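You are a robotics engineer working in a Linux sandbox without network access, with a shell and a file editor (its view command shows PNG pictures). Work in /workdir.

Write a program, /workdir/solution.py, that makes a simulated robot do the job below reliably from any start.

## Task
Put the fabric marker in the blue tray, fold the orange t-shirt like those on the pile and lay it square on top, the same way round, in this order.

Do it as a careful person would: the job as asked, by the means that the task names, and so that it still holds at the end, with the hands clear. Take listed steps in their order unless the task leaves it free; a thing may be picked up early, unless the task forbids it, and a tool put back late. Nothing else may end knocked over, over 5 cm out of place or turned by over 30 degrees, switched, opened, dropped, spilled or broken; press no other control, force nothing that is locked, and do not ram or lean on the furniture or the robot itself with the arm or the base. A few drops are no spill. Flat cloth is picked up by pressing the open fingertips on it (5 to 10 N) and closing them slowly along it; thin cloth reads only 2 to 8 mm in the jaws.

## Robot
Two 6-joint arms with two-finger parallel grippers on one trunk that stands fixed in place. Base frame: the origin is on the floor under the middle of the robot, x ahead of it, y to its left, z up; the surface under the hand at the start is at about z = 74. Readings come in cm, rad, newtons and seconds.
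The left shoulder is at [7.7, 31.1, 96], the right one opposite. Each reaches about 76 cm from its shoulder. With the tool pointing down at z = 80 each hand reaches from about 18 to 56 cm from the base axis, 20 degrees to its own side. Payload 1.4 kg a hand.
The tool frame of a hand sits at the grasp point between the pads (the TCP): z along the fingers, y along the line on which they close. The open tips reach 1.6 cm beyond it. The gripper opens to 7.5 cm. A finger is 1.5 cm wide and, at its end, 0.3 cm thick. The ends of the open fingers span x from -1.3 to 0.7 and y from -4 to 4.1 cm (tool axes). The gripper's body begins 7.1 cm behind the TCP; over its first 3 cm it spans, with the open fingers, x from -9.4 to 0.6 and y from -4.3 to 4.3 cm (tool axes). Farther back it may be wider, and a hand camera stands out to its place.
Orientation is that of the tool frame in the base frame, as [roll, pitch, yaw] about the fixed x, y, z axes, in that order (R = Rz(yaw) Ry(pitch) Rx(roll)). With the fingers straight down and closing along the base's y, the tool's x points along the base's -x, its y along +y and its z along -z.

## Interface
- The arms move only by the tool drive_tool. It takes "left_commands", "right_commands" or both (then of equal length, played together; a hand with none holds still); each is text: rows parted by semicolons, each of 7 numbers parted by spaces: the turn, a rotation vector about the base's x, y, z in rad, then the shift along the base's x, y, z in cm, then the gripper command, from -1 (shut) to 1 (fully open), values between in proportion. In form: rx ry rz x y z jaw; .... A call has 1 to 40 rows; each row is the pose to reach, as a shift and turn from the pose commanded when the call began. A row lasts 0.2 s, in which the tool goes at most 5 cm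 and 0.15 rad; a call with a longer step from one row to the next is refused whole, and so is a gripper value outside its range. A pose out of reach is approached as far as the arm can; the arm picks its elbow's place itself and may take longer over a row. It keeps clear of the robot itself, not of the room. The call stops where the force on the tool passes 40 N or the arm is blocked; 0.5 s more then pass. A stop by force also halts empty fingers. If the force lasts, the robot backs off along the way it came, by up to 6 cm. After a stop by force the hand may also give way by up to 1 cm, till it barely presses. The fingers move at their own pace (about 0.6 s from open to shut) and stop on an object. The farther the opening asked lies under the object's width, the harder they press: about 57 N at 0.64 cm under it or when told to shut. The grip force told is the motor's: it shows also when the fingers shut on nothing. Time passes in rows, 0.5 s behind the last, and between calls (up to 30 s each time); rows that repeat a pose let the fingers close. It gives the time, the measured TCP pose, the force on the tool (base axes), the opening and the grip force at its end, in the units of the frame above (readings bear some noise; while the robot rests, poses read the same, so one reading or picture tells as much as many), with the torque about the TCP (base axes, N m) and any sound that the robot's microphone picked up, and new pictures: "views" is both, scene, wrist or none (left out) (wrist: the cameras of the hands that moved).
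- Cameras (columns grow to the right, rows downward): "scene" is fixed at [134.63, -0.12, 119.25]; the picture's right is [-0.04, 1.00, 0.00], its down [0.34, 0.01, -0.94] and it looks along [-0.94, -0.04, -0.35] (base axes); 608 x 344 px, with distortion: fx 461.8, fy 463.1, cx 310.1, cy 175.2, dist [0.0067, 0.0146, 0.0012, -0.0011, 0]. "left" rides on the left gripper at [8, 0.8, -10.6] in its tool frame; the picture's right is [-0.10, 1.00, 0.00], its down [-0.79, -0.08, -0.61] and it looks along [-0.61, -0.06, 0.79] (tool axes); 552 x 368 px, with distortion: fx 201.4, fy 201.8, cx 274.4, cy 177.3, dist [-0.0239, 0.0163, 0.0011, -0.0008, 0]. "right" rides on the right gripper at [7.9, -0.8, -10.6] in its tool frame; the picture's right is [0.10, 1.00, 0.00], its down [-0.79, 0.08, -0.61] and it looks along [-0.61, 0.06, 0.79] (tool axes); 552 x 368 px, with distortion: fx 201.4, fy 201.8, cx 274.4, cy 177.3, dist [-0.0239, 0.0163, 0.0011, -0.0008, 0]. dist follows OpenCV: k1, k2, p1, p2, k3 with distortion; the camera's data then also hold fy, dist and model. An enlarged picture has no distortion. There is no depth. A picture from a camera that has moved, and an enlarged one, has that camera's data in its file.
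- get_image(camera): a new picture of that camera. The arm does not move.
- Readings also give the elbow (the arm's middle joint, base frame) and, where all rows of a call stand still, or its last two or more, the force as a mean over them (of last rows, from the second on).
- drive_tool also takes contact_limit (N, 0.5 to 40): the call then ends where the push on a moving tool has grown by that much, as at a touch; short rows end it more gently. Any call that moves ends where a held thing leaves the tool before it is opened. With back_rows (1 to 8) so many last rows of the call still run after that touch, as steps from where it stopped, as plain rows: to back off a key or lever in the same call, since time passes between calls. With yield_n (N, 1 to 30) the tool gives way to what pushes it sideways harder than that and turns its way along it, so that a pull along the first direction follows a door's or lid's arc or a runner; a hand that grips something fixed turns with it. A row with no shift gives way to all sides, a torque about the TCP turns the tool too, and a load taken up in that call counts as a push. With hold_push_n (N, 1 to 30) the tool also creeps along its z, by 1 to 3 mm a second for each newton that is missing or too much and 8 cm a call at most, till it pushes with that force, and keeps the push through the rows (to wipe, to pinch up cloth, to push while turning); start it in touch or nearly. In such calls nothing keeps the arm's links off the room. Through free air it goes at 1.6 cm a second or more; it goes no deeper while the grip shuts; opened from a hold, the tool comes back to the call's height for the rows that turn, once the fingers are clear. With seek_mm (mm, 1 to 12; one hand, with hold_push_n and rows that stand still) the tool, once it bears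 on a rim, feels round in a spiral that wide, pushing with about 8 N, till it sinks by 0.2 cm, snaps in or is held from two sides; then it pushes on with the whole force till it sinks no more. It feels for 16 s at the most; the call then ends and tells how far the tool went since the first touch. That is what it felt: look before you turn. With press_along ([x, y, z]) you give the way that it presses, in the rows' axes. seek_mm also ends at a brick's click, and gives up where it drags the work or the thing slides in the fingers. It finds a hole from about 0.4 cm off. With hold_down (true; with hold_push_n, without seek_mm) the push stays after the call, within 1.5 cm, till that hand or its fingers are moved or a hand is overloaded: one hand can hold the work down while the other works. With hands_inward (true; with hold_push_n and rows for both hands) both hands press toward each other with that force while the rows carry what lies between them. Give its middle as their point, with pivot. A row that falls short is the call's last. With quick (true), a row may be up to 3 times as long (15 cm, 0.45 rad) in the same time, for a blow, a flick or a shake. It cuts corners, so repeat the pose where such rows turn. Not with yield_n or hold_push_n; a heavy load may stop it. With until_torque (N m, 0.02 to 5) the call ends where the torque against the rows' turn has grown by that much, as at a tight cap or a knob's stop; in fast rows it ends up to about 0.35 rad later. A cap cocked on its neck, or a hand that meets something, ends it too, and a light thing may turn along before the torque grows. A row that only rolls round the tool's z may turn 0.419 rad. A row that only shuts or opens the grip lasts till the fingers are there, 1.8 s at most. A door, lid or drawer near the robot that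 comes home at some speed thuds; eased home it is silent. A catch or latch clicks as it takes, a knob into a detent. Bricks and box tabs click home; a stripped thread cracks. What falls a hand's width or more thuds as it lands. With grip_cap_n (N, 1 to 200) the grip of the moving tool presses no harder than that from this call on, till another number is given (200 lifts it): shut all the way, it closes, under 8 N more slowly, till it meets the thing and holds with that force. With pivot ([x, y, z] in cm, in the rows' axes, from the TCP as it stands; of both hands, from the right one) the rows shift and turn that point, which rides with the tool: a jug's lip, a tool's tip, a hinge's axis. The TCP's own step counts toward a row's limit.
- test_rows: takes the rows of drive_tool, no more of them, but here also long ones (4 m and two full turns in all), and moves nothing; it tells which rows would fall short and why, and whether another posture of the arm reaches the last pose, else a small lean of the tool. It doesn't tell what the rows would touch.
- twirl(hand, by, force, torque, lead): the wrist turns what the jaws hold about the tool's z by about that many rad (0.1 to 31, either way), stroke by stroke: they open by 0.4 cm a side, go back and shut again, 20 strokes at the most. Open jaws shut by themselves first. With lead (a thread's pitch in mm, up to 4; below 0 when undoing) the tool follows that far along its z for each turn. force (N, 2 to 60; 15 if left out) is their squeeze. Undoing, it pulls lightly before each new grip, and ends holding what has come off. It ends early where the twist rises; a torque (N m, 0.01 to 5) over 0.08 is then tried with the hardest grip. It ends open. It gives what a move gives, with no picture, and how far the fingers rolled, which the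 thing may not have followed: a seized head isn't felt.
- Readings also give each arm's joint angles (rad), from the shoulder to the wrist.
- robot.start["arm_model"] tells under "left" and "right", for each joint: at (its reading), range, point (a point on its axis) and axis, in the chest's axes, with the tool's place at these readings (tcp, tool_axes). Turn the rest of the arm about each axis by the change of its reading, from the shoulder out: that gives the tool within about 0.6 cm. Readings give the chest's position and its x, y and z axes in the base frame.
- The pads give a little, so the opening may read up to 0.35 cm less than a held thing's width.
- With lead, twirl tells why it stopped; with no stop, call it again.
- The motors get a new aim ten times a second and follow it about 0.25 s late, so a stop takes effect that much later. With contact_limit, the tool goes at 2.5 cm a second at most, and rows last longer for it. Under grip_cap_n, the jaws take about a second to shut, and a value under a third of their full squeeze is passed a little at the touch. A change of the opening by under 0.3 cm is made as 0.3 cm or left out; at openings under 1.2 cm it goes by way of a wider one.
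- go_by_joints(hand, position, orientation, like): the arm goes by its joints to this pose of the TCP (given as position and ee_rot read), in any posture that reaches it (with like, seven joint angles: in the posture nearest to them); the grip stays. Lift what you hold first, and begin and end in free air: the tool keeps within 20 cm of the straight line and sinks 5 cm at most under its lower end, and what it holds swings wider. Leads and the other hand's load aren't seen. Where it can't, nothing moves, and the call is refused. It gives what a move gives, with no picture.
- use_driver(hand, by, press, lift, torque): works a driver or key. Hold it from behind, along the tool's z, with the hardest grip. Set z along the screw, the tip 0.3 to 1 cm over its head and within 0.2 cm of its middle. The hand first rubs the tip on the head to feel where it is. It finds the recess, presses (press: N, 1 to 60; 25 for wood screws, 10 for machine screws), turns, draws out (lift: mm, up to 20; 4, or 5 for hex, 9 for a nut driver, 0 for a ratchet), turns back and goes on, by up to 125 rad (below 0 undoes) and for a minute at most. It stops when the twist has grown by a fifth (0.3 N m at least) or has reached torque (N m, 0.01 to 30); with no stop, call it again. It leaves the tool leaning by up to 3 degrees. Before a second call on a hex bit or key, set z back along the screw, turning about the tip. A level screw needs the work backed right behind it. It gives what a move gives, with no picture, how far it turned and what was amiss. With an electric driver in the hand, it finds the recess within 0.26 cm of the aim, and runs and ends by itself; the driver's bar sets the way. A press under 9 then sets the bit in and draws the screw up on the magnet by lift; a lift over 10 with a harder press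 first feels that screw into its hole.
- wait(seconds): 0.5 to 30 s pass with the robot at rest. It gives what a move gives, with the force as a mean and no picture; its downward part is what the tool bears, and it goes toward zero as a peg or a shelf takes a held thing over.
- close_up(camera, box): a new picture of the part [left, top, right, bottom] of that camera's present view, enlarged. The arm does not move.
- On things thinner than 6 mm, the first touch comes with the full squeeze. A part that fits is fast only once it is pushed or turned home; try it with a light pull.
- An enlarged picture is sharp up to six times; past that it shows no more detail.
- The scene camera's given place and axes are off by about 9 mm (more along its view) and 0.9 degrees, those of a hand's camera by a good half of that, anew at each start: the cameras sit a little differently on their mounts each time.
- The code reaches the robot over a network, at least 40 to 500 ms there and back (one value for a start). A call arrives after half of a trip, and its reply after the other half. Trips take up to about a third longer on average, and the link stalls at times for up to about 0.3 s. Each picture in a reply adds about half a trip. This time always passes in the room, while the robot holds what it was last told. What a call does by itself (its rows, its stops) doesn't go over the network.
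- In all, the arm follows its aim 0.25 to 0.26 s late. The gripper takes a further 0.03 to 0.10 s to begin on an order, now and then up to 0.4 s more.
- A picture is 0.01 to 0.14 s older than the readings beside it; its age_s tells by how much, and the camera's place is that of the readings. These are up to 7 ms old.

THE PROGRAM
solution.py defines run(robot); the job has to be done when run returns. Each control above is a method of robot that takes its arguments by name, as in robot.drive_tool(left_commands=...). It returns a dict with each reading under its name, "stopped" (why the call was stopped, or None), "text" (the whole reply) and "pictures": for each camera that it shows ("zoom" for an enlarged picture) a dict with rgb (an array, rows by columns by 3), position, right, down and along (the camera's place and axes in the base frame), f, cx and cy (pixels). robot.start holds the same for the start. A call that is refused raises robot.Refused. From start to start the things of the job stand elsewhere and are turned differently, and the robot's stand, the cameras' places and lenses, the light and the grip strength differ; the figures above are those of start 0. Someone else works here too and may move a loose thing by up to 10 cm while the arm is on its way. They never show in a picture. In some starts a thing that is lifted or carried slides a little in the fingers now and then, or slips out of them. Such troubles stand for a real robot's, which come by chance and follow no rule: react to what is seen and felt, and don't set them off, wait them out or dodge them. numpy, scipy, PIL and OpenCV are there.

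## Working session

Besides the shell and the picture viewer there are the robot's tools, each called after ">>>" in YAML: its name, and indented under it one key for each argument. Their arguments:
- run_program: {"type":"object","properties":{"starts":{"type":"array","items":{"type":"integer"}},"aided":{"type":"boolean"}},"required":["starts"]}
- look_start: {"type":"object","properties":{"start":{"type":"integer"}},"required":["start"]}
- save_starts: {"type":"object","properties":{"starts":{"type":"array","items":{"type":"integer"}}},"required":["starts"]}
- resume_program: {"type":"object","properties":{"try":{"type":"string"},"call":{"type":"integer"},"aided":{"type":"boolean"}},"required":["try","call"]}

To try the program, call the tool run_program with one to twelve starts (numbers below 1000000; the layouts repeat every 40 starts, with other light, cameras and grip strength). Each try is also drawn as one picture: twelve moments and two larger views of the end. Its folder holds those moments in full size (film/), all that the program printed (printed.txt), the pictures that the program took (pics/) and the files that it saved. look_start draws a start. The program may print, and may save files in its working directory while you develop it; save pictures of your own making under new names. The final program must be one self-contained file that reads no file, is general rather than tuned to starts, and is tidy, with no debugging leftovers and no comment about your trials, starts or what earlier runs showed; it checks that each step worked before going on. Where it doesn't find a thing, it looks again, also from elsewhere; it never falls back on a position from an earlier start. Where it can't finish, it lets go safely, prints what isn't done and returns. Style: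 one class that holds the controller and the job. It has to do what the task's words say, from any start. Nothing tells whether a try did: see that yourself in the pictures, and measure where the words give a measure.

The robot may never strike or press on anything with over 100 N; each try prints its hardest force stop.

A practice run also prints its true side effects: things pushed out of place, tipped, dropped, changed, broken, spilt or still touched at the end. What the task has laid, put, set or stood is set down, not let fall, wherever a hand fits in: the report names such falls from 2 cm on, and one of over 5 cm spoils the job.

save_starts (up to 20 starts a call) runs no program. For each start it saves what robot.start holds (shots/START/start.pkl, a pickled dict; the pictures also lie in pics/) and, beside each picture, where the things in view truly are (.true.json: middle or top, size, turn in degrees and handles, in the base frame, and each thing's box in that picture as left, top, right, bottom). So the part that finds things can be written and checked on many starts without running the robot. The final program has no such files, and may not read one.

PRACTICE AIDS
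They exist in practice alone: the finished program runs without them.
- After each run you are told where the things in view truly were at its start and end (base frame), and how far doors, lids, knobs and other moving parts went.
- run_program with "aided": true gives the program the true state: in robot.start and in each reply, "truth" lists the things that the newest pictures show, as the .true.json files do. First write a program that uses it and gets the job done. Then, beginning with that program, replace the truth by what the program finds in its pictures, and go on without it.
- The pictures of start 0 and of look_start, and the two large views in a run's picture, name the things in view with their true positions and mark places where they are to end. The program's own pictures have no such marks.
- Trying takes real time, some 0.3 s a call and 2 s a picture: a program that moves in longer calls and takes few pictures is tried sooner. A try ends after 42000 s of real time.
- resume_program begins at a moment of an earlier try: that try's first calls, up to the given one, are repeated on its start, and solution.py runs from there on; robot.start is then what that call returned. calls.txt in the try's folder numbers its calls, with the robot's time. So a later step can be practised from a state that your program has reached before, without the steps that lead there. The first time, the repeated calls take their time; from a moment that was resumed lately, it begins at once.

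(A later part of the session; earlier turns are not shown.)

```bash
cd /workdir; cat src/*.py | sed -n 421,950p
```

```text
        view["specks"] = None
        if len(points) >= 12:
            points, marks = self.sift.compute(detail, points)
            xy = np.array([p.pt[::-1] for p in points]) / scale + [BENCH[0], BENCH[2]]
            view["specks"] = {"xy": xy, "marks": marks / (np.linalg.norm(marks, axis=1, keepdims=True) + 1e-6),
                              "rays": self.rays(view, self.project(view, np.c_[xy, np.full(len(xy), TABLE)]))}

    @staticmethod
    def common_specks(a, b, within):
        """Indices of the specks that two views share."""
        a, b = a["specks"], b["specks"]
        if a is None or b is None:
            return [], []
        unlike = 2 - 2 * a["marks"] @ b["marks"].T
        for axis in (0, 1):
            unlike[abs(a["xy"][:, None, axis] - b["xy"][:, axis]) > within] = 4
        best, each = unlike.argmin(axis=1), np.arange(len(unlike))
        first, second = np.partition(unlike, 1, axis=1)[:, :2].T
        sure = (unlike.argmin(axis=0)[best] == each) & (first < 0.7 * second) & (first < 0.35)
        i, j = each[sure], best[sure]
        if len(i) < 10:
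            return [], []
        fits = cv2.findHomography(a["xy"][i], b["xy"][j], cv2.RANSAC, 0.3)[1]
        if fits is None or fits.sum() < 10:
            return [], []
        return i[fits[:, 0] > 0], j[fits[:, 0] > 0]

    @staticmethod
    def on_table(place, directions):
        return place + directions * ((TABLE - place[..., 2]) / directions[..., 2])[..., None]

    @staticmethod
    def fit(misses, count, rounds):
        """Robust least squares on pixel misses, for unknowns with a prior spread of one.
        Gives the unknowns, what the pixels alone know of them, and the misses' sizes."""
        x = np.zeros(count)
        for _ in range(rounds):
            miss = misses(x)
            size = np.linalg.norm(miss, axis=1)
            weight = 0.7 / np.sqrt(1 + (size / max(1.5 * np.median(size), 0.5)) ** 2)[:, None]
            slope = np.stack([((misses(x + step) - miss) * weight).ravel() for step in np.eye(count) * 1e-3], 1) / 1e-3
            known = slope.T @ slope
            x = x - np.linalg.solve(known + np.eye(count), slope.T @ (miss * weight).ravel() + x)
        return x, known, np.linalg.norm(misses(x), axis=1)

    # ---------------------------------------------------------------- calibration

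    def hand_view(self, hand):
        view = self.new_view(self.robot.get_image(camera=hand)["pictures"][hand], hand)
        tcp, axes = self.reading(hand)
        view.update(tcp=tcp, tool=axes, terms=self.error_terms(hand, self.read_joints(hand)),
                    mount=(axes.T @ (view["place"] - tcp), axes.T @ view["axes"]))
        return view

    def camera_pose(self, view, error):
        """Where a hand's camera is when the TCP is off its reading by this shift and turn."""
        axes = turn(error[3:]) @ view["tool"]
        return (view["tcp"] + error[:3] + axes @ (view["mount"][0] + self.mount_shift[view["camera"]]),
                axes @ view["mount"][1])

    def scene_view(self, box=BENCH, heights=(TABLE, TABLE + 8)):
        """An enlarged scene picture of a part of the bench."""
        whole = self.new_view(self.robot.start["pictures"]["scene"], "scene")
        if self.scene_pose:
            whole["place"], whole["axes"] = self.scene_pose
        corners = self.project(whole, np.array([[x, y, z] for x in box[:2] for y in box[2:] for z in heights], float))
        size = whole["rgb"].shape[1::-1]
        low, high = np.clip(corners.min(axis=0), 0, np.subtract(size, 20)), np.clip(corners.max(axis=0), 20, size)
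        reply = self.robot.close_up(camera="scene", box=[int(v) for v in (*low, *high)])
        view = self.new_view(reply["pictures"]["zoom"], "scene")
        view["place"], view["axes"] = whole["place"], whole["axes"]
        return view

    def find_fingers(self, hand, views):
        """Mask the open fingers in a hand's camera, and place the camera by their tips."""
        view = views[0]
        light = np.max([cv2.GaussianBlur(v["rgb"].max(axis=2).astype(np.float32), (0, 0), 0.7)
                        / np.percentile(v["rgb"].max(axis=2), 75) for v in views], axis=0)
        dark = cv2.morphologyEx((light < 0.62).astype(np.uint8), cv2.MORPH_OPEN, np.ones((2, 2)))
        tips = np.array([[0.3, -3.95, TCP_TO_TIP], [0.3, 3.95, TCP_TO_TIP]])
        expected = self.project(view, view["tcp"] + tips @ view["tool"].T)
        middle, level = expected.mean(axis=0).astype(int)
        dark[:level - 50] = 0
        dark[level + 125:, middle - 110:middle + 110] = 1
        parts = cv2.connectedComponents(dark)[1]
        gripper = np.logical_or.accumulate(parts == parts[-1, middle], axis=0)
        self.finger_mask[hand] = cv2.dilate(gripper.astype(np.uint8), np.ones((9, 9))) > 0
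        tops, seen = (~gripper).sum(axis=0), []
        for u in expected[:, 0].astype(int):
            columns = np.arange(u - 40, u + 41)
            seen.append([columns[tops[columns] <= tops[columns].min() + 2].mean(), tops[columns].min()])
        offsets = seen - expected
        if abs(offsets).max() < 38 and (abs(offsets[0] - offsets[1]) < (36, 12)).all():
            rays = self.rays(view, seen)

            def misses(x):
                local = (tips - view["mount"][0] - 1.2 * x) @ view["mount"][1]
                return (local[:, :2] / local[:, 2:] - rays[:, :2]) * view["lens"][0, 0]
            self.mount_shift[hand] = 1.2 * self.fit(misses, 3, 3)[0]

    def adjust(self, views, misses, rounds):
        """Place views, the hands' first, as the arms' errors and the scene camera's allow,
        so that their misses in pixels are least. Gives the misses' sizes."""
        common = 6 + 2 * len(ERROR_MEAN)

        def placed(x):
            for k, view in enumerate(views):
                if view["camera"] in HANDS:
                    arm_error = ERROR_MEAN + x[6:common].reshape(2, -1)[HANDS.index(view["camera"])]
                    error = view["terms"] @ arm_error + x[common:].reshape(-1, 6)[k] * POSE_NOISE
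                    place, axes = self.camera_pose(view, error)
                    yield {**view, "place": place, "axes": axes, "error": error}
                else:
                    yield {**view, "place": view["place"] + 0.8 * x[:3], "axes": turn(0.01 * x[3:6]) @ view["axes"]}

        count = common + 6 * sum(view["camera"] in HANDS for view in views)
        x, _, sizes = self.fit(lambda x: misses(list(placed(x))), count, rounds)
        for view, new in zip(views, list(placed(x))):
            view.update(new)
        return sizes

    def accept(self, view, doubt):
        """Take a placed view as a measure of its arm's errors, or of the scene camera's place."""
        hand = view["camera"]
        if hand in HANDS:
            self.note_sighting(view, view["error"], np.diag((doubt * POSE_NOISE) ** 2))
            self.goal[hand] = (*self.true_pose(hand), self.goal[hand][2])
        else:
            self.scene_pose = view["place"], view["axes"]

    def make_map(self, views):
        """Adjust all cameras and both arms' errors until the views agree on the table's specks."""
        for view in views:
            self.find_specks(view)
        links = []
        for a in range(len(views)):
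            for b in range(a):
                shared = list(zip(*self.common_specks(views[a], views[b], 9.0)))
                links += [(a, b, views[a]["specks"]["rays"][i], views[b]["specks"]["rays"][j])
                          for i, j in shared[::len(shared) // 40 + 1]]
        if len(links) < 100:
            return False
        first, second, first_rays, second_rays = (np.array(column) for column in zip(*links))
        source, target = np.r_[first, second], np.r_[second, first]
        source_rays, target_rays = np.r_[first_rays, second_rays], np.r_[second_rays, first_rays]
        focal = np.array([min(view["lens"][0, 0], 700) for view in views])
        reach = [np.linalg.norm(self.on_table(views[k]["place"], views[k]["axes"] @ ray) - views[k]["place"]) ** 2
                 / (views[k]["place"][2] - TABLE) / focal[k] for k, ray in zip(source, source_rays)]
        sharper = np.array(reach) <= np.roll(reach, len(links))
        source, target, source_rays, target_rays = (a[sharper] for a in (source, target, source_rays, target_rays))

        def misses(placed):
            places, axes = (np.array([view[key] for view in placed]) for key in ("place", "axes"))
            points = self.on_table(places[source], np.einsum("nij,nj->ni", axes[source], source_rays))
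            local = np.einsum("nij,ni->nj", axes[target], points - places[target])
            return (local[:, :2] / local[:, 2:] - target_rays[:, :2]) * focal[target, None]

        sizes = self.adjust(views, misses, 7)
        if np.median(sizes) > 1.2:
            return False
        for k, view in enumerate(views):
            if ((source == k) | (target == k))[sizes < 1.5].sum() >= 25:
                self.find_specks(view)
                self.map_views.append(view)
                self.accept(view, 0.0)
        return True

    def edge_distances(self, view):
        """How far each pixel lies outside orange cloth; less than zero inside it."""
        cloth = ndimage.binary_fill_holes(is_orange((view["rgb"] + 1.0) / self.table_colour[view["camera"]]))
        cloth = ndimage.binary_opening(cloth, np.ones((3, 3)))
        free = np.pad(~self.finger_mask.get(view["camera"], cloth & False), 1)
        free = ndimage.binary_erosion(free, iterations=3)[1:-1, 1:-1]
        inner, outer = cloth & ~ndimage.binary_erosion(cloth), ~cloth & ndimage.binary_dilation(cloth)
        return np.where(cloth, 0.5 - ndimage.distance_transform_edt(~(outer & free)),
                        ndimage.distance_transform_edt(~(inner & free)) - 0.5)

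    def align_by_shirt(self, views):
        """Calibrate a camera that is too glaring to show specks by the flat shirt's outline."""
        points = self.shirt["points"]
        cells = np.round((points[:, :2] - points[:, :2].min(axis=0)) * CELLS).astype(int) + 1
        mask = np.zeros(cells.max(axis=0) + 2, bool)
        mask[tuple(cells.T)] = True
        outline = points[~ndimage.binary_erosion(mask)[tuple(cells.T)]][::5]
        distances = [self.edge_distances(view) for view in views]
        for rounds in (8, 6):
            shown = [outline[self.sample(view, outline[None])[1][0]] for view in views]

            def misses(placed):
                return 0.5 * np.concatenate([
                    ndimage.map_coordinates(distance, self.project(view, seen).T[::-1], order=1, mode="nearest")
                    for view, seen, distance in zip(placed, shown, distances)])[:, None]
            sizes = self.adjust(views, misses, rounds)
        if np.median(sizes) > 1.0:
            raise Failed(f"the {views[0]['camera']} camera shows too little of the table")
        for view in views:
            self.accept(view, 1.0)

    def note_sighting(self, view, error, doubt):
        """Refit an arm's errors with one more measurement of them."""
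        hand = view["camera"]
        weight = np.linalg.inv(doubt + np.diag(POSE_NOISE ** 2))
        self.sightings[hand].append((view["terms"].T @ weight @ view["terms"], view["terms"].T @ weight @ error))
        known, pull = (sum(column) for column in zip(*self.sightings[hand]))
        self.arm_error[hand] = np.linalg.solve(known + np.eye(len(pull)), pull + ERROR_MEAN)

    def sight(self, view):
        """Place a hand's view on the map. Gives the arm's error there and the doubt in it, or None."""
        expected = view["terms"] @ self.arm_error[view["camera"]]
        view["place"], view["axes"] = self.camera_pose(view, expected)
        self.find_specks(view)
        points, rays = [], []
        for other in self.map_views:
            i, j = self.common_specks(view, other, 6.0)
            if len(i):
                points += list(self.on_table(other["place"], other["specks"]["rays"][j] @ other["axes"].T))
                rays += list(view["specks"]["rays"][i])
        if len(points) < 20:
            return None
        points, rays, spread = np.array(points), np.array(rays), np.array([0.5] * 3 + [0.02] * 3)

        def misses(x):
            place, axes = self.camera_pose(view, expected + x * spread)
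            local = (points - place) @ axes
            return (local[:, :2] / local[:, 2:] - rays[:, :2]) * view["lens"][0, 0] * 0.5
        x, known, sizes = self.fit(misses, 6, 4)
        if np.median(sizes) > 1.0:
            return None
        view["place"], view["axes"] = self.camera_pose(view, expected + x * spread)
        view["surprise"] = np.linalg.norm((x * spread)[:3])
        return expected + x * spread, np.linalg.inv(known + 0.01 * np.eye(6)) * np.outer(spread, spread)

    def look(self, hand):
        """A picture from a hand, placed on the map; it also refines the arm's errors. An arm that
        is seen far off may still be swaying, and is given time."""
        view = self.hand_view(hand)
        sighting = self.sight(view)
        if sighting and view["surprise"] > 0.9:
            self.last = self.robot.wait(seconds=1.0)
            view = self.hand_view(hand)
            sighting = self.sight(view)
        if sighting and view["surprise"] < 2.0:
            self.note_sighting(view, *sighting)
        return view

    # Stops of the left and the right hand from which they see the whole bench: x, y, z, yaw, pitch.
    SURVEY = [((33, 38, 98, 0.0, 0.15), (31, -27, 100, 1.4, -0.15)),
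              ((46, 32, 96, -1.3, 0.0), (49, -34, 96, 0.0, 0.2)),
              ((43, 14, 96, -1.1, 0.05), (42, -16, 96, 1.3, 0.05)),
              ((31, 14, 95, 0.6, -0.1), (30, -20, 95, -0.3, -0.1))]

    def rest_pose(self, hand):
        return np.array([27.0, 45.0 * SIDE[hand], 99.0]), tool(0.3 * SIDE[hand]), OPEN

    def rest(self, *hands):
        self.must_move(**{hand: [self.rest_pose(hand)] for hand in hands})

    def tour(self, take_view, shift=(0, 0, 0)):
        """Pictures of the whole bench from both hands, which end at rest."""
        views = []
        for stops in self.SURVEY:
            self.must_move(**{hand: [(np.add(stop[:3], shift), tool(*stop[3:]), OPEN)]
                              for hand, stop in zip(HANDS, stops)})
            views += [take_view(hand) for hand in HANDS]
        self.rest(*HANDS)
        return views + [take_view(hand) for hand in HANDS]

    def scene_views(self):
        middle = (BENCH[2] + BENCH[3]) / 2
        return [self.scene_view((*BENCH[:2], *span)) for span in ((BENCH[2], middle + 8), (middle - 8, BENCH[3]))]

    def survey(self):
        """Look over the bench with all cameras, calibrate them and the arms on it, and find the shirt."""
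        for shift in ((0, 0, 0), (3, 0, -2), (-2, 0, 2)):
            views = self.tour(self.hand_view, shift) + self.scene_views()
            by_camera = {camera: [view for view in views if view["camera"] == camera] for camera in (*HANDS, "scene")}
            for camera, own in by_camera.items():
                if camera in HANDS:
                    self.find_fingers(camera, own)
                self.find_table_colour(own)
            if self.make_map(views):
                break
        else:
            raise Failed("the pictures of the table do not agree")
        self.shirt = self.search("shirt", self.find_shirt, self.map_views)
        for own in by_camera.values():
            loose = [view for view in own if not any(view is other for other in self.map_views)]
            if len(loose) > len(own) / 2:
                self.align_by_shirt(loose)
        return views

    # ---------------------------------------------------------------- finding things

    def tints(self, view, points):
        """Colours as parts of the bare table's, and which of the points the view shows."""
        colours, shown = self.sample(view, points)
        return (colours + 1) / self.table_colour[view["camera"]], shown

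    @staticmethod
    def sharpness(view, points):
        rays = view["place"] - points
        return min(view["lens"][0, 0], 700) * rays[..., 2] ** 2 / (rays ** 2).sum(axis=-1) ** 1.5

    def blend(self, views, points):
        """The views' tints at a grid of points, each weighed by how sharply it shows them."""
        total, weights = 0, 1e-12
        for view in views:
            tints, shown = self.tints(view, points)
            weight = shown * self.sharpness(view, points) ** 3
            total, weights = total + tints * weight[..., None], weights + weight
        return (total / weights[..., None]).astype(np.float32), weights > 1e-9

    @staticmethod
    def hull(mask):
        """The convex hull of a mask's largest cluster."""
        mask = ndimage.binary_opening(mask, np.ones((2, 2)))
        labels, count = ndimage.label(ndimage.binary_dilation(mask, np.ones((9, 9))))
        filled = np.zeros(mask.shape, np.uint8)
        if count:
            cells = np.argwhere(mask & (labels == np.bincount(labels[mask]).argmax()))
            cv2.fillConvexPoly(filled, cv2.convexHull(cells[:, ::-1].astype(np.int32)), 1)
        return filled > 0

    def patches(self, views, box, heights, has_colour, share=0.6, convex=False):
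        """The patches that have a colour at all these heights in that share of the views,
        each as its points, the largest first."""
        mask = True
        for height in heights:
            points = self.grid(box, height, CELLS)
            hits = count = 0
            for view in views:
                tints, shown = self.tints(view, points)
                coloured = self.hull(shown & has_colour(tints)) if convex else has_colour(tints)
                hits, count = hits + (shown & coloured), count + (shown & (coloured | (tints.max(axis=2) > 0.35)))
            mask = mask & (hits > share * count)
        mask = ndimage.binary_opening(ndimage.binary_fill_holes(mask), np.ones((5, 5)))
        labels, count = ndimage.label(mask)
        return sorted((points[labels == k + 1] for k in range(count)), key=len, reverse=True)

    @staticmethod
    def rectangle(points, angle):
        """Middle, length and width of a patch that lies along this angle."""
        axes = np.array([unit(angle), unit(angle + pi / 2), UP])
        local = points @ axes.T
        spans = []
        for along, across in ((0, 1), (1, 0)):
            lanes = np.round(local[:, across]).astype(int)
            lanes -= lanes.min()
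            index = np.unique(lanes)
            spans.append([np.percentile(ndimage.minimum(local[:, along], lanes, index), 30),
                          np.percentile(ndimage.maximum(local[:, along], lanes, index), 70)])
        return np.r_[np.mean(spans, axis=1), local[0, 2]] @ axes, *(np.ptp(spans, axis=1) + 1 / CELLS)

    @staticmethod
    def mirror_axis(points, angles):
        """Of these angles, the one about which a patch is most alike on both sides, and how alike."""
        xy = (points[:, :2] - points[:, :2].mean(axis=0)) * CELLS
        half = int(np.ceil(np.linalg.norm(xy, axis=1).max())) + 3
        origin = xy[0] - np.round(xy[0]) - half
        mask = np.zeros((2 * half + 1,) * 2, np.float32)
        mask[tuple(np.round(xy - origin).astype(int).T)] = 1
        likeness = []
        for angle in angles:
            across = unit(angle + pi / 2)[:2]
            mirrored = xy[::3] - 2 * np.outer(xy[::3] @ across, across)
            likeness.append(ndimage.map_coordinates(mask, (mirrored - origin).T, order=1).mean())
        return angles[np.argmax(likeness)], max(likeness)

    @staticmethod
    def long_axis(points):
        _, size, degrees = cv2.minAreaRect(points[:, :2].astype(np.float32))
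        return np.radians(degrees) + (size[0] < size[1]) * pi / 2

    def find_shirt(self, views):
        """The flat shirt: the middle of its hem, its angle toward the collar, and its measures."""
        found = self.patches(views, BENCH, [TABLE + CLOTH / 2], is_orange)
        if not found or len(found[0]) < 1150 * CELLS ** 2:
            return None
        points = found[0]
        angle = self.mirror_axis(points, np.arange(0, pi, 0.04))[0]
        angle, likeness = self.mirror_axis(points, angle + np.arange(-0.04, 0.04, 0.003))
        middle = points.mean(axis=0)
        u, v = (points - middle) @ unit(angle), (points - middle) @ unit(angle + pi / 2)
        if u[abs(v) > 0.9 * abs(v).max()].mean() < 0:
            angle, u, v = angle + pi, -u, -v
        hem = np.median([u[abs(v - lane) < 0.5].min() for lane in range(-10, 11, 2)])
        if likeness < 0.95:
            return None
        collar = np.percentile(u, 99.9)
        return {"points": points, "hem": middle + unit(angle) * hem, "angle": wrap(angle), "u": u - hem, "v": v,
                "length": collar - hem, "half_span": np.ptp(v) / 2,
                "chest": self.texture(views, middle + unit(angle) * (collar - 11), angle, (9, 6))[0]}

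    def texture(self, views, middle, angle, half_size):
        """The fine pattern of a level rectangle."""
        local = self.grid((-half_size[0], half_size[0], -half_size[1], half_size[1]), 0.0, CELLS)
        tints, shown = self.blend(views, middle + local @ turn(UP * angle).T)
        light = tints[..., 0] + tints[..., 1]
        level = np.log(np.where(shown, light, np.median(light[shown]) if shown.any() else 1))
        return cv2.GaussianBlur(level, (0, 0), 1) - cv2.GaussianBlur(level, (0, 0), 5), shown

    def height_of(self, views, middle, angle, half_size, heights):
        """The height at which the views agree best on the pattern of a level rectangle."""
        scores = []
        for height in heights:
            seen = [self.texture([view], np.r_[middle[:2], height], angle, half_size) for view in views]
            seen = [pattern * shown for pattern, shown in seen if shown.mean() > 0.4]
            seen = [pattern / (np.linalg.norm(pattern) + 1e-6) for pattern in seen]
            scores.append(((sum(seen) ** 2).sum() - len(seen)) / len(seen) / (len(seen) - 1) if len(seen) > 1 else 0)
        return heights[np.argmax(scores)], max(scores)

    def find_chest(self, views, middle, angle):
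        """How well the shirt's collar and print show on a level rectangle, and where from its middle."""
        pattern = self.texture(views, middle, angle, (14, 11))[0]
        match = cv2.matchTemplate(pattern, self.shirt["chest"], cv2.TM_CCOEFF_NORMED)
        return match.max(), np.array(np.unravel_index(match.argmax(), match.shape)) / CELLS - 5

    def find_pile(self, views, box=BENCH):
        """The pile's top: its middle, its angle toward the collar, its length and its width."""
        found = [points for points in self.patches(views, box, [TABLE + 1.5], is_orange, 0.75)
                 if 200 < len(points) / CELLS ** 2 < 750]
        if not found:
            return None
        middle, angle = found[0].mean(axis=0), self.long_axis(found[0])
        top, agreement = self.height_of(views, middle, angle, (8, 7), TABLE + np.arange(1.5, 16, 0.5))
        top = self.height_of(views, middle, angle, (8, 7), top + np.arange(-0.4, 0.5, 0.1))[0]
        found = self.patches(views, around(middle, 18), [top - 0.8], is_orange, 0.85)
        if agreement < 0.15 or not found:
            return None
        points, angle = found[0], self.long_axis(found[0])
        middle = np.r_[points.mean(axis=0)[:2], top]
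        angles = angle + np.arange(4) * pi / 2
        angle = angles[np.argmax([self.find_chest(views, middle, a)[0] for a in angles])]
        angle = self.mirror_axis(points, angle + np.arange(-0.12, 0.12, 0.005))[0]
        middle, length, width = self.rectangle(points, angle)
        return {"points": points, "middle": np.r_[middle[:2], top], "angle": wrap(angle),
                "length": length, "width": width}

    def find_tray(self, views):
        box = (BENCH[0], BENCH[1] + 4, BENCH[2] - 6, BENCH[3])
        found = self.patches(views, box, [TABLE, TABLE + TRAY_RIM], is_blue, convex=True)
        if not found or len(found[0]) < 90 * CELLS ** 2:
            return None
        angle = self.long_axis(found[0])
        middle, length, width = self.rectangle(found[0], angle)
        return {"points": found[0], "middle": np.r_[middle[:2], TABLE + TRAY_FLOOR], "angle": angle,
                "length": length, "width": width}

    def marker_scores(self, view, joints, angles):
        """How well a view shows the marker lying along each angle with its cap's edge at each point,
        and whether all its parts stand out there."""
        ahead = np.c_[np.cos(angles), np.sin(angles), 0 * angles]
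        beside = np.cross(ahead, view["place"] - joints)
        beside /= np.linalg.norm(beside, axis=1, keepdims=True)
        facing = np.cross(beside, ahead)

        def strip(begin, end, *offsets):
            """The mean levels of the colours along lines on or beside the marker."""
            lines = [joints + beside * offset + facing * max(0, MARKER_RADIUS ** 2 - offset ** 2) ** 0.5
                     for offset in offsets]
            points = [line + ahead * along for line in lines for along in np.linspace(begin, end, 2 + int(end - begin))]
            tints, shown = self.tints(view, np.array(points))
            count = np.where(shown.mean(axis=0) >= 0.5, shown.sum(axis=0), np.nan)
            return (np.log(tints + 0.1) * shown[..., None]).sum(axis=0) / count[:, None]

        end = MARKER_LENGTH - MARKER_CAP - 0.5
        barrel, cap = strip(0.6, end, -0.5, 0, 0.5), strip(-3.8, -0.6, -0.5, 0.5)
        white, black = barrel.min(axis=1), cap.max(axis=1)
        flanks = white - np.array([strip(0.6, end, offset).min(axis=1) for offset in (-1.15, 1.15)])
        edge = (strip(0.2, 0.9, 0) - strip(-0.9, -0.2, 0)).min(axis=1)
        apart = np.min([abs(strip(-3.8, -0.6, offset) - cap).max(axis=1) for offset in (-1.7, 1.7)], axis=0)
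        uneven = np.maximum(abs(strip(0.6, 3, -0.5, 0, 0.5) - barrel), abs(strip(-1.6, -0.6, -0.5, 0.5) - cap))
        scores = np.minimum(flanks.mean(axis=0), 0.6) + 0.3 * (white - black + edge) + 0.3 * np.minimum(apart, 0.5)
        distinct = ((flanks.min(axis=0) > 0.04) & (flanks.mean(axis=0) > 0.22)
                    & (white - black > 0.7) & (edge > 0.5) & (apart > 0.3)
                    & (uneven.max(axis=1) < 0.25) & (np.ptp(barrel, axis=1) < 0.2) & (np.ptp(cap, axis=1) < 0.35))
        return np.nan_to_num(scores), distinct

    def fit_marker(self, view, cap):
        """The marker whose cap a view shows near this point, or None."""
        joint, angle = cap, 0.0
        for turns, shifts, sidesteps in ((np.arange(0, 2 * pi, 0.09), np.arange(0, 5, 0.6), np.arange(-2, 3) * 0.4),
                                         (np.arange(-5, 6) * 0.02, np.arange(-4, 5) * 0.15, np.arange(-4, 5) * 0.1)):
            angles, along, aside = (a.ravel() for a in np.meshgrid(angle + turns, shifts, sidesteps))
            joints = joint + np.c_[along * np.cos(angles) - aside * np.sin(angles),
                                   along * np.sin(angles) + aside * np.cos(angles), 0 * angles]
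            scores, distinct = self.marker_scores(view, joints, angles)
            best = scores.argmax()
            joint, angle = joints[best], angles[best]
        middle = joint + unit(angle) * (MARKER_LENGTH / 2 - MARKER_CAP) - UP * MARKER_RADIUS
        return {"middle": middle, "angle": angle, "score": scores[best]} if distinct[best] else None

    def find_marker(self, views, box=BENCH, floor=TABLE):
        """The marker, known by a black cap with a white barrel behind it."""
        scale = 6.0
        points = self.grid(box, floor + MARKER_RADIUS, scale)
        tints, shown = self.blend(views, points)
        tints = cv2.blur(tints, (3, 3))
        grey = shown & (tints.max(axis=2) < 1.7 * tints.min(axis=2))
        caps = []
        for limit in (0.35, 0.48, 0.62):
            labels, count = ndimage.label(ndimage.binary_opening(grey & (tints.max(axis=2) < limit), np.ones((5, 5))))
            for blob in (points[labels == k + 1] for k in range(count)):
                if 4 < len(blob) / scale ** 2 < 30 and all(np.linalg.norm(blob.mean(axis=0) - cap) > 1 for cap in caps):
                    caps.append(blob.mean(axis=0))
        found = []
        for cap in caps:
            showing = [view for view in views if self.sample(view, cap[None, None])[1].all()]
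            fits = (self.fit_marker(view, cap) for view in sorted(showing, key=lambda v: -self.sharpness(v, cap))[:2])
            found.append(next(filter(None, fits), None))
        return max(filter(None, found), key=lambda marker: marker["score"], default=None)

    def search(self, name, find, views=None):
        """Find a thing in these views or, failing that, in new ones from all over the bench."""
        found = views and find(views)
        for shift in ((0, 0, 0), (4, 0, 3)):
            found = found or find(self.tour(self.look, shift) + self.scene_views())
        if not found:
            raise Failed(f"the {name} was not found")
        return found

    def still_there(self, cloth, views):
        """Whether new views show cloth within 1 cm of wherever it was found."""
        points = cloth["points"][::len(cloth["points"]) // 3000 + 1]
        tints, shown = self.blend(views, points + np.array([unit(k * pi / 4) for k in range(8)])[:, None])
        missing = (shown & ~is_orange(tints) & (tints.max(axis=2) > 0.5)).all(axis=0)
        return missing.sum() <= 0.01 * shown.all(axis=0).sum()

    # ---------------------------------------------------------------- the marker
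```

```bash
cd /workdir; cat src/d_marker.py src/e_fold.py src/f_run.py
```

```text
    # ---------------------------------------------------------------- the marker

    CARRY_HEIGHT = 4.2

    @staticmethod
    def marker_pose(middle, yaw, pitch, roll):
        """Where the hand is when it holds the marker lying on this point; roll turns it about its length."""
        axes = turn(unit(yaw) * roll) @ tool(yaw, pitch)
        return middle + UP * MARKER_RADIUS + axes[:, 2] * 0.5, axes

    def plan_hold(self, hand, middle, angle, pitches, most_roll):
        """The most upright (yaw, pitch, roll) with which a hand can be at a marker lying there."""
        heading = atan2(*(middle - SHOULDER[hand])[1::-1])
        holds = [(heading + wrap(angle + flip - heading), pitch, roll) for flip in (0, pi) for pitch in pitches
                 for roll in np.arange(-7, 8) * 0.1 if abs(roll) <= most_roll]
        for hold in sorted(holds, key=lambda h: h[1] + 2 * abs(h[2]) + 0.1 * abs(h[0] - heading)):
            tip, axes = self.marker_pose(middle, *hold)
            if abs(hold[0] - heading) < 2 and self.reaches(hand, tip + UP * self.CARRY_HEIGHT, axes):
                return hold
        return None

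    def plan_pick(self, hand, marker):
        most_roll = 0.25 if hand == "right" else 0.55
        return self.plan_hold(hand, marker["middle"], marker["angle"], np.arange(8) * 0.1, most_roll)

    @staticmethod
    def lies_on(point, thing):
        return np.linalg.norm(thing["points"][:, :2] - point[:2], axis=1).min() < 0.5

    def locate_marker(self, views, tray, box=BENCH):
        """The marker, with the height of what it lies on."""
        marker = self.find_marker(views, box)
        if marker and (self.lies_on(marker["middle"], tray) or self.lies_on(marker["middle"], self.shirt)):
            return self.find_marker(views, around(marker["middle"], 12), TABLE + TRAY_FLOOR)
        return marker

    @staticmethod
    def in_tray(marker, tray, margin=0.3):
        """Whether both ends of the marker lie inside the tray's walls by this margin."""
        ends = marker["middle"] + np.outer([-0.5, 0.5], unit(marker["angle"]) * MARKER_LENGTH) - tray["middle"]
        return (abs(ends @ turn(UP * tray["angle"]))[:, :2] < TRAY_INSIDE / 2 - margin).all()

    @staticmethod
    def has_moved(tray, seen):
        """Whether a tray that may be partly hidden is seen somewhere else."""
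        hidden = abs(seen["length"] - tray["length"]) + abs(seen["width"] - tray["width"])
        return (np.linalg.norm(seen["middle"] - tray["middle"]) > 1 + hidden
                or abs(wrap(seen["angle"] - tray["angle"], pi)) > 0.12 + 0.1 * hidden)

    def relay_spot(self):
        """A bare place where the left hand can lay the marker pointing at the right shoulder."""
        cloth = self.shirt["points"][::7]
        spots = self.grid((28, 46, 0, 45), TABLE, 1.0).reshape(-1, 3)
        for spot in spots[np.argsort(np.linalg.norm(spots - SHOULDER["right"], axis=1))]:
            angle = atan2(*(spot - SHOULDER["right"])[1::-1])
            if hypot(*(spot - SHOULDER["left"])[:2]) > 19 and all(
                    np.linalg.norm(cloth - spot - unit(angle) * along, axis=1).min() > 2 for along in (-7, 0, 7)):
                return {"middle": spot, "angle": angle}
        raise Failed("there is no room to pass the marker on")

    def pick_marker(self, hand, marker, tray):
        """Grip the marker where it is seen from just above. Gives the hold, or None."""
        for _ in range(4):
            hold = marker and self.plan_pick(hand, marker)
            if hold is None:
                return None
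            tip, axes = self.marker_pose(marker["middle"], *hold)
            above = tip - axes[:, 2] * 8
            over = [(np.r_[above[:2], 90], axes, OPEN)] if np.linalg.norm(above - self.goal[hand][0]) > 12 else []
            self.must_move(**{hand: over + [(above, axes, OPEN)]})
            self.settle(hand)
            before, box = marker, around(marker["middle"], 18)
            marker = (self.locate_marker([self.look(hand)], tray, box)
                      or self.locate_marker([self.scene_view(box)], tray, box))
            if marker and np.linalg.norm(marker["middle"] - before["middle"]) < 2.5:
                hold = (hold[0] + wrap(marker["angle"] - hold[0], pi), *hold[1:])
                if abs(wrap(marker["angle"] - before["angle"], pi)) < 0.25:
                    break
        else:
            return None
        tip, axes = self.marker_pose(marker["middle"], *hold)
        self.must_move(2.5, **{hand: [(tip - axes[:, 2] * 4, axes, 3.3 if marker["middle"][2] > TABLE + 0.1 else 4.4)]})
        self.settle(hand)
        self.lower(hand, tip, axes)
        self.must_move(**{hand: [(None, None, 2.6), (None, None, 0.0)]})
        if not self.holds_marker(hand):
            return None
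        self.must_move(1.5, **{hand: [(tip + UP * self.CARRY_HEIGHT, None, None)]})
        return (marker["middle"], *hold) if self.holds_marker(hand) else None

    def lower(self, hand, tip, axes):
        """Come down on a place ever more slowly; a touch may end it early."""
        heights = (1.7, 1.2, 0.85, 0.6, 0.38, 0.18, 0.0)
        self.move(1.0, 0.0, **{hand: [(tip + UP * height, axes, None) for height in heights]})

    def holds_marker(self, hand):
        return 0.9 < self.opening(hand) < 2.8

    def carry_marker(self, hand, held, place):
        """Carry the marker low, level and round the pile, till it is over the place. Gives the new hold."""
        hold = self.plan_hold(hand, place["middle"], place["angle"], [held[2]], 0.75)
        if hold is None:
            raise Failed(f"the {hand} hand cannot reach the place for the marker")
        begin, end, pile = held[0], place["middle"], np.r_[self.pile["middle"][:2], TABLE]
        way = end - begin
        nearest = begin + way * np.clip((pile - begin) @ way / max(way @ way, 1), 0.3, 0.7)
        corner = pile + (nearest - pile) * max(1, 26 / np.linalg.norm(nearest - pile))
        legs = np.cumsum([0, np.linalg.norm(corner - begin), np.linalg.norm(end - corner)])
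        path = []
        for t in eased(max(int(legs[2] / 3.2), int(abs(hold[0] - held[1]) / 0.08)) + 3):
            point = np.array([np.interp(t * legs[2], legs, column) for column in zip(begin, corner, end)])
            turned = np.add(held[1:], np.subtract(hold, held[1:]) * min(1, 1.25 * t))
            path.append((*self.marker_pose(point + UP * self.CARRY_HEIGHT, *turned), 0.0))
        if not self.move(4.0, 0.0, **{hand: path}) and self.holds_marker(hand):
            self.must_move(1.5, **self.not_reached)
        return (end, *hold)

    def set_marker_down(self, hand, held):
        self.settle(hand)
        tip, axes = self.marker_pose(*held)
        self.lower(hand, tip + UP * 0.15, axes)
        width = self.opening(hand) + 1.1
        self.must_move(1.2, **{hand: [(None, None, width), (None, None, None), (tip - axes[:, 2] * 4, None, None)]})

    def put_down(self, *hands):
        """Lower whatever the hands hold to what is below it and open them there."""
        paths = {}
        for hand in hands:
            tip, _, width = self.goal[hand]
            if width == 0 and self.opening(hand) > 0.04:
                over_pile = self.pile and np.linalg.norm(self.pile["points"][:, :2] - tip[:2], axis=1).min() < 2
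                paths[hand] = [(np.r_[tip[:2], self.pile["middle"][2] + 2.2 if over_pile else TABLE + 1.2], None, None)]
        if paths:
            self.move(1.5, 0.0, **paths)
            self.move(1.5, 0.0, **{hand: [(None, None, 3.0), (None, None, None)] for hand in paths})

    def rise(self, hand):
        """Draw a hand back and up from what it worked on, and look at that."""
        tip, axes, _ = self.goal[hand]
        clear = tip - axes[:, 2] * 4
        self.must_move(3.0, **{hand: [(clear, None, max(self.opening(hand), 2.5)),
                                      (clear - axes[:, 2] * 3 + UP * 3, None, OPEN)]})
        view = self.look(hand)
        self.must_move(**{hand: [(np.r_[self.goal[hand][0][:2], 92], None, None), self.rest_pose(hand)]})
        return view

    def bring_marker(self, hand, marker, tray):
        """Take the marker to the tray or, with the left hand, toward it. Gives where to look for it next."""
        held = self.pick_marker(hand, marker, tray)
        if held is None:
            return marker["middle"]
        held = self.carry_marker(hand, held, tray if hand == "right" else self.relay_spot())
        for _ in range(2 if hand == "right" else 0):
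            seen = self.find_tray([self.scene_view(around(tray["middle"], 24))])
            if not (seen and self.has_moved(tray, seen) and self.holds_marker(hand)):
                break
            tray, held = seen, self.carry_marker(hand, held, seen)
        if self.holds_marker(hand):
            self.set_marker_down(hand, held)
        return held[0]

    def stow_marker(self, views):
        """Bring the marker into the tray; where the right hand cannot reach it, the left passes it on."""
        tray = self.search("tray", self.find_tray, views[-2:])
        marker = self.search("marker", lambda seen: self.locate_marker(seen, tray), views)
        for _ in range(8):
            if self.in_tray(marker, tray):
                return tray
            hand = next((hand for hand in HANDS[::-1] if self.plan_pick(hand, marker)), None)
            if hand is None:
                raise Failed("the marker lies out of reach")
            try:
                near = self.bring_marker(hand, marker, tray)
            except Failed:
                self.put_down(hand)
                near = None
            views = [self.rise(hand)] + self.scene_views()
            tray = self.search("tray", self.find_tray, views[-2:])
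            marker = (near is not None and self.locate_marker(views, tray, around(near, 17))
                      or self.search("marker", lambda seen: self.locate_marker(seen, tray)))
        raise Failed("the marker did not get into the tray")

    # ---------------------------------------------------------------- the shirt

    FOLD_PLACE, FOLD_ANGLE = np.array([42.8, 4.0, TABLE]), 0.7      # where both hands can fold the sides
    PRESS = 8.5                         # N on the cloth while the fingers close
    BEND = 1.3                          # what a fold adds to the width beyond its line
    SIDE_STRETCH, STRIP_STRETCH = 1.7, 1.2      # the hands part by this much to keep the cloth taut
    HEM_DROP = 1.6                      # the hem is held lower by the cloth gathered in its grip
    GRIP_INSET = 3.3                    # from the strip's edges to the hands
    SMOOTHING = 4.0                     # the last of the way onto the pile, which draws the shirt flat

    def pinch(self, grips, widths, thickness):
        """Press the open fingertips on the cloth at each hand's (point, axes) and close them along it.
        A hand that gets less than its thickness has missed a layer and tries again."""
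        def press(rows):
            return self.move(1.2, [row[2] for row in rows], **{
                hand: [(grips[hand][0] + UP * height, None, widths[hand] * part) for height, part, _ in rows]
                for hand in todo})

        todo, push = list(grips), self.PRESS
        for attempt in range(3):
            self.must_move(2.5, **{hand: [(grips[hand][0] + UP * 2.0, grips[hand][1], widths[hand])] for hand in todo})
            self.settle(*todo)
            shut = [(-0.3, 0.0, push), (-0.36, 0.0, push)]
            if not press([(height, 1.0, 0.0) for height in (1.4, 1.0, 0.65, 0.3, 0.0)]
                         + [(0.0, 1.0, push * part) for part in (0.15, 0.35, 0.65, 1.0, 1.0)]
                         + [(-0.06 * k, 1 - 0.16 * k, push) for k in range(1, 5)] + shut):
                press(shut)
            self.must_move(1.2, **{hand: [(grips[hand][0] + UP * 0.6, None, None)] for hand in grips})
            todo = [hand for hand in todo if not (thickness[hand] if attempt < 2 else 0.08) < self.opening(hand) < 1.5]
            if not todo:
                return
            self.must_move(2.0, **{
                hand: [(None, None, widths[hand]), (None, None, None), (grips[hand][0] + UP * 2.5, None, None)]
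                for hand in todo})
            push = min(push + 1.5, 10.0)
        raise Failed("the cloth could not be pinched")

    def carry(self, poses):
        """Take both hands through these pairs of poses and make sure that they still hold the cloth."""
        self.must_move(4.4, slack=3.0, **{hand: [(*pair[hand], 0.0) for pair in poses] for hand in HANDS})
        if min(self.opening(hand) for hand in HANDS) < 0.04:
            raise Failed("the shirt slipped out of a hand")

    def let_go(self, width, aside):
        """Open the hands a little and draw them out of the cloth, up and to one side."""
        offsets = (UP * 0.2 + aside * 0.5, UP * 0.5 + aside * 0.7, UP * 3 + aside, UP * 9 + aside * 1.5)
        self.must_move(3.0, **{hand: [(self.goal[hand][0] + offset, None, width) for offset in offsets]
                               for hand in HANDS})

    def grip_fold_line(self, half, yaws, pitches):
        """Pinch the flat shirt at its shoulder and its hem, this far left of its middle, and lift it a little.
        Gives the distance between the grips, and the hands' poses."""
        widths, found_again = {"left": 3.2, "right": 3.8}, False
        for _ in range(4):
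            shirt = self.shirt
            along, across = unit(shirt["angle"]), unit(shirt["angle"] + pi / 2)
            axes = {hand: tool(shirt["angle"] + yaws[hand], pitches[hand]) for hand in HANDS}
            line = shirt["hem"] + across * half
            shoulder = line + along * (shirt["u"][abs(shirt["v"] - half) < 0.4].max() - 2.0) + UP * 0.2
            hem = line + along * 2.4 + UP * 0.8
            self.must_move(left=[(shoulder + UP * 14, axes["left"], widths["left"]), (shoulder + UP * 9, None, None)],
                           right=[(hem + UP * 17 + along * 6 - across * 18, axes["right"], widths["right"]),
                                  (hem + UP * 8 + along * 3 - across * 11, None, None)])
            if self.still_there(shirt, [self.look(hand) for hand in HANDS]) or found_again:
                break
            self.shirt = self.search("flat shirt", self.find_shirt)
            found_again = (np.linalg.norm(self.shirt["hem"] - shirt["hem"]) < 1
                           and abs(wrap(self.shirt["angle"] - shirt["angle"])) < 0.03)
        else:
            raise Failed("the shirt does not stay in one place")
        for _ in range(3):
            if not self.is_clear("right", hem - along * 0.8, axes["right"], self.PRESS + 3):
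                hem = hem + along * 0.7
        self.must_move(2.5, left=[(shoulder + UP * 5, None, None), (shoulder + UP * 2, None, None)],
                       right=[(hem + UP * 2.5 + along - across * 4, None, None), (hem + UP * 2, None, None)])
        points = {"left": shoulder, "right": hem}
        self.pinch({hand: (points[hand], axes[hand]) for hand in HANDS}, widths, {"left": 0.08, "right": 0.27})
        lift = {"left": UP * 4.6, "right": UP * 4.2 - across * 2.5}
        poses = [{hand: (points[hand] + lift[hand] * part, axes[hand]) for hand in HANDS} for part in (0.5, 1.0)]
        self.carry(poses)
        return np.linalg.norm(shoulder - hem), poses[-1]

    def fold_sides(self):
        """Lift the shirt by its left fold line and lay it to and fro, so that both sides end under its front."""
        yaws, pitches = {"left": 0.0, "right": -0.45}, {"left": 0.47, "right": -0.5}
        half = self.pile["width"] / 2 - self.BEND
        spacing, lifted = self.grip_fold_line(half, yaws, pitches)

        def pair(middle, angle, raised=1.0, laid=0.0):
            """Both hands' poses, with the shirt that far raised and that far laid down again."""
            along, across = unit(angle), unit(angle + pi / 2)
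            drop = {"left": 0.0, "right": self.HEM_DROP * raised * (UP * (1 - laid) + across * laid)}
            pitch = {hand: pitches[hand] * (1 - raised) + (0.03 + 0.31 * SIDE[hand]) * raised for hand in HANDS}
            return {hand: (middle + along * SIDE[hand] * (spacing + self.SIDE_STRETCH * raised) / 2 - drop[hand],
                           turn(-along * 0.3 * laid) @ tool(angle + yaws[hand], pitch[hand])) for hand in HANDS}

        def over_place(sideways, height):
            return self.FOLD_PLACE + unit(self.FOLD_ANGLE + pi / 2) * sideways + UP * height

        # From the top to the knee the hanging side is laid out; from there the front is drawn back over it.
        hang = self.shirt["half_span"] + half + 1.1
        knee = np.array([-12.0, 2 * half + 0.6])
        top = np.array([knee[0] + 1.15 * (hang - knee[1]), hang])
        end = np.array([half - 0.7, 1.3])
        begin = (lifted["left"][0] + lifted["right"][0]) / 2
        turned = atan2(*(lifted["left"][0] - lifted["right"][0])[1::-1]) - self.FOLD_ANGLE
        self.carry([pair(begin + (over_place(*top) - begin) * t, self.FOLD_ANGLE + turned * max(0, 1 - t) ** 1.6, t)
                    for t in eased(14)])
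        self.carry([pair(over_place(*(top + (knee - top) * t)), self.FOLD_ANGLE) for t in eased(12)])
        self.carry([pair(over_place(*(knee + (end - knee) * t + 4.25 * t * (1 - t))), self.FOLD_ANGLE, 1.0, t)
                    for t in eased(13)])
        self.let_go(2.5, unit(self.FOLD_ANGLE + pi / 2))

    def find_strip(self, views):
        """The shirt with its sides folded under: its hem's middle, its angle and its measures."""
        found = self.patches(views, around(self.FOLD_PLACE, 30), [TABLE + CLOTH], is_orange)
        if not found or len(found[0]) < 500 * CELLS ** 2:
            return None
        points = found[0]
        angle = self.mirror_axis(points, self.FOLD_ANGLE + np.arange(-0.3, 0.3, 0.005))[0]
        middle, length, width = self.rectangle(points, angle)
        hem = middle - unit(angle) * length / 2
        u, v = (points - hem) @ unit(angle), (points - hem) @ unit(angle + pi / 2)
        collar = np.percentile(u, 99.8)
        likeness = self.find_chest(views, hem + unit(angle) * (collar - 11) + UP * CLOTH, angle)[0]
        if abs(width - self.pile["width"]) > 5 or abs(collar - self.shirt["length"]) > 5 or likeness < 0.25:
            return None
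        return {"points": points, "hem": hem, "angle": angle, "u": u, "v": v, "length": collar, "width": width}

    def look_at_strip(self):
        """See that the pile is where it was, and how the strip lies."""
        along, across = unit(self.FOLD_ANGLE), unit(self.FOLD_ANGLE + pi / 2)
        poses = {hand: [(self.FOLD_PLACE + across * 17 * SIDE[hand] - along * 2 + UP * 22,
                         tool(self.FOLD_ANGLE - SIDE[hand] * 1.4, 0.15), OPEN)] for hand in HANDS}
        self.must_move(left=poses["left"], right=[(self.pile["middle"] + [1, 9, 18], tool(-0.9, -0.25), OPEN)])
        if not self.still_there(self.pile, [self.look("right")]):
            self.pile = self.search("pile", lambda seen: self.find_pile(seen, around(self.pile["middle"], 24)))
        self.must_move(**poses)
        views = [self.look(hand) for hand in HANDS] + [self.scene_view(around(self.FOLD_PLACE, 25), (TABLE, TABLE + 2))]
        return self.search("evenly folded strip", self.find_strip, views)

    def fold_onto_pile(self, strip):
        """Lift the strip by its middle, so that it hangs doubled, and lay it on the pile from the far edge."""
        pile = self.pile
        yaws, pitches = {"left": -pi / 2, "right": pi / 2 - 0.2}, {"left": 0.7, "right": 0.3}
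        along, across = unit(strip["angle"]), unit(strip["angle"] + pi / 2)
        crease = strip["length"] / 2 - 0.7
        edges = strip["v"][abs(strip["u"] - crease) < 0.5]
        begin = strip["hem"] + along * crease + across * (edges.min() + edges.max()) / 2 + UP * CLOTH
        spacing = np.ptp(edges) - 2 * self.GRIP_INSET

        def pair(middle, angle, roll=0.0, stretch=self.STRIP_STRETCH):
            line = unit(angle + pi / 2)
            return {hand: (middle + line * SIDE[hand] * (spacing + stretch) / 2,
                           turn(line * roll) @ tool(angle + yaws[hand], pitches[hand])) for hand in HANDS}

        grips, width = pair(begin, strip["angle"], stretch=0.0), 5.0
        self.must_move(**{hand: [(point + UP * 8 + across * SIDE[hand] * 2, axes, width)]
                          for hand, (point, axes) in grips.items()})
        self.pinch(grips, dict.fromkeys(HANDS, width), dict.fromkeys(HANDS, 0.42))
        hang = strip["length"] - crease + 0.3
        lifted = begin + UP * (hang + 1.5)
        self.carry([pair(begin + (lifted - begin) * t, strip["angle"]) for t in eased(11)])

        # The hanging ends touch down beyond the pile's collar edge and are drawn onto it at the last.
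        toward, leftward, roll = unit(pile["angle"]), unit(pile["angle"] + pi / 2), 0.12
        top = pile["middle"] + toward * (pile["length"] / 2 + 2.9) + leftward * 0.8 + UP * (hang + 0.6)
        end = pile["middle"] - toward * (pile["length"] / 2 - 1.9) + UP * 2.2
        low, short = top - UP * self.SMOOTHING, end + toward * self.SMOOTHING + UP * 0.4
        turned = wrap(pile["angle"] - strip["angle"])
        self.carry([pair(lifted + (top - lifted) * [t, t, min(1, 2 * t)], strip["angle"] + turned * min(1, 1.3 * t))
                    for t in eased(17)])
        self.carry([pair(top + (low - top) * t, pile["angle"]) for t in eased(4)]
                   + [pair(low + (short - low) * t + (UP - toward) * 2.83 * t * (1 - t), pile["angle"], roll * t)
                      for t in eased(12)])
        self.settle(*HANDS)
        self.carry([pair(short + (end - short) * t, pile["angle"], roll) for t in eased(6)])
        self.let_go(2.2, toward * 0.9)

    def look_at_pile(self):
        """Take the left hand away and look at the pile from above and from both sides."""
        middle, angle = self.pile["middle"], self.pile["angle"]
        self.must_move(left=[((30, 0, 100), tool(-1.0, 0.3), OPEN), self.rest_pose("left")],
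                       right=[(np.r_[middle[:2] + [-3, -6], 99], tool(1.2, 0.1), OPEN)])
        views = []
        for ahead, aside, height, yaw, pitch in ((0, 3, 103, 1.45, -0.22), (-1, 2, 101, -1.3, -0.3)):
            tip = np.r_[middle[:2], height] + unit(angle) * ahead + unit(angle + pi / 2) * aside
            self.must_move(right=[(tip, tool(angle + yaw, pitch), OPEN)])
            views.append(self.look("right"))
        self.must_move(right=[((27, -45, 103), tool(-0.3), OPEN)])
        return views + [self.scene_view(around(middle, 16), (TABLE, middle[2] + 5))]

    def pile_fault(self, views):
        """What is wrong with the way the shirt lies on the pile, if anything."""
        pile = self.pile
        middle, angle = pile["middle"], pile["angle"]
        top = self.height_of(views, middle, angle, (8, 7), middle[2] + np.arange(-1, 6, 0.25))[0]
        likeness, offset = self.find_chest(views, np.r_[middle[:2], top], angle)
        found = self.patches(views[:-1], around(middle, 20), [middle[2] + 1.2], is_orange, 0.85)
        if top < middle[2] + 1 or not found:
            return "the shirt is not seen on the pile"
        if likeness < 0.45 or abs(offset[1]) > 2.5:
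            return "the collar is not in the middle on top"
        reach = abs((found[0] - middle) @ turn(UP * angle))[:, :2].max(axis=0)
        overhang = (reach - np.array([pile["length"], pile["width"]]) / 2 - PILE_FRINGE).max()
        return f"the shirt overhangs the pile by {overhang:.1f} cm" if overhang > 2.5 else None

    def fold_shirt(self):
        """Fold the shirt onto the pile. After a mishap, go on if it still lies flat or as a strip."""
        strip = None
        for _ in range(3):
            try:
                if strip is None:
                    self.fold_sides()
                    strip = self.look_at_strip()
                return self.fold_onto_pile(strip)
            except Failed as trouble:
                self.withdraw()
                views = self.tour(self.look) + self.scene_views()
                strip, flat = self.find_strip(views), self.find_shirt(views)
                if not (strip or flat):
                    raise Failed(f"{trouble}, and the shirt no longer lies smooth")
                self.shirt = flat or self.shirt
        raise Failed("three attempts at folding failed")

    # ---------------------------------------------------------------- the job

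    def withdraw(self):
        """Set down whatever is held and take both hands away."""
        self.put_down(*HANDS)
        for hand in HANDS:
            if np.linalg.norm(self.goal[hand][0] - self.rest_pose(hand)[0]) > 1:
                self.rise(hand)

    def work(self, undone):
        """Do the steps in their order, striking each from the list once it is seen to be done."""
        views = self.survey()
        self.pile = self.search("pile", self.find_pile, views)
        tray = self.stow_marker(views)
        marker_step = undone.pop(0)
        self.fold_shirt()
        views = self.look_at_pile()
        fault = self.pile_fault(views)
        if not fault:
            undone.pop()
        undone.insert(0, marker_step)
        marker = (self.locate_marker(views, tray, around(tray["middle"], 14))
                  or self.search("marker", lambda seen: self.locate_marker(seen, tray)))
        if not self.in_tray(marker, tray, -1.2):
            self.stow_marker(self.tour(self.look) + self.scene_views())
        undone.pop(0)
        if fault:
            raise Failed(fault)

    def run(self):
        undone = ["putting the marker in the tray", "folding the t-shirt neatly onto the pile"]
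        try:
            self.work(undone)
            print("Done: the marker is in the tray and the t-shirt lies folded on the pile.")
        except Exception as trouble:    # whatever ends the job, the hands have to let go
            print(f"Not done: {' and '.join(undone)}, since {trouble}.")
            try:
                self.withdraw()
            except (Failed, self.robot.Refused) as trouble:
                print(f"The hands could not be taken back, since {trouble}.")


def run(robot):
    ShirtFolder(robot).run()
```

```bash
cd /workdir; sed -i 's/    BEND = 1.3                          #/    BEND = 1.45                         #/; s/SIDE_STRETCH, STRIP_STRETCH = 1.7, 1.2 /SIDE_STRETCH, STRIP_STRETCH = 1.7, 1.5 /' src/e_fold.py; sed -n 1,10p src/e_fold.py; cat src/*.py > solution.py; python3 -m py_compile solution.py && echo ok; awk 'length>120' solution.py | wc -l; cp solution.py dev/final_035.py; python3 -m pyflakes solution.py 2>&1 | head
```

```text
    # ---------------------------------------------------------------- the shirt

    FOLD_PLACE, FOLD_ANGLE = np.array([42.8, 4.0, TABLE]), 0.7      # where both hands can fold the sides
    PRESS = 8.5                         # N on the cloth while the fingers close
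    BEND = 1.45                         # what a fold adds to the width beyond its line
    SIDE_STRETCH, STRIP_STRETCH = 1.7, 1.5      # the hands part by this much to keep the cloth taut
    HEM_DROP = 1.6                      # the hem is held lower by the cloth gathered in its grip
    GRIP_INSET = 3.3                    # from the strip's edges to the hands
    SMOOTHING = 4.0                     # the last of the way onto the pile, which draws the shirt flat

ok
0
python3.13: No module named pyflakes
```

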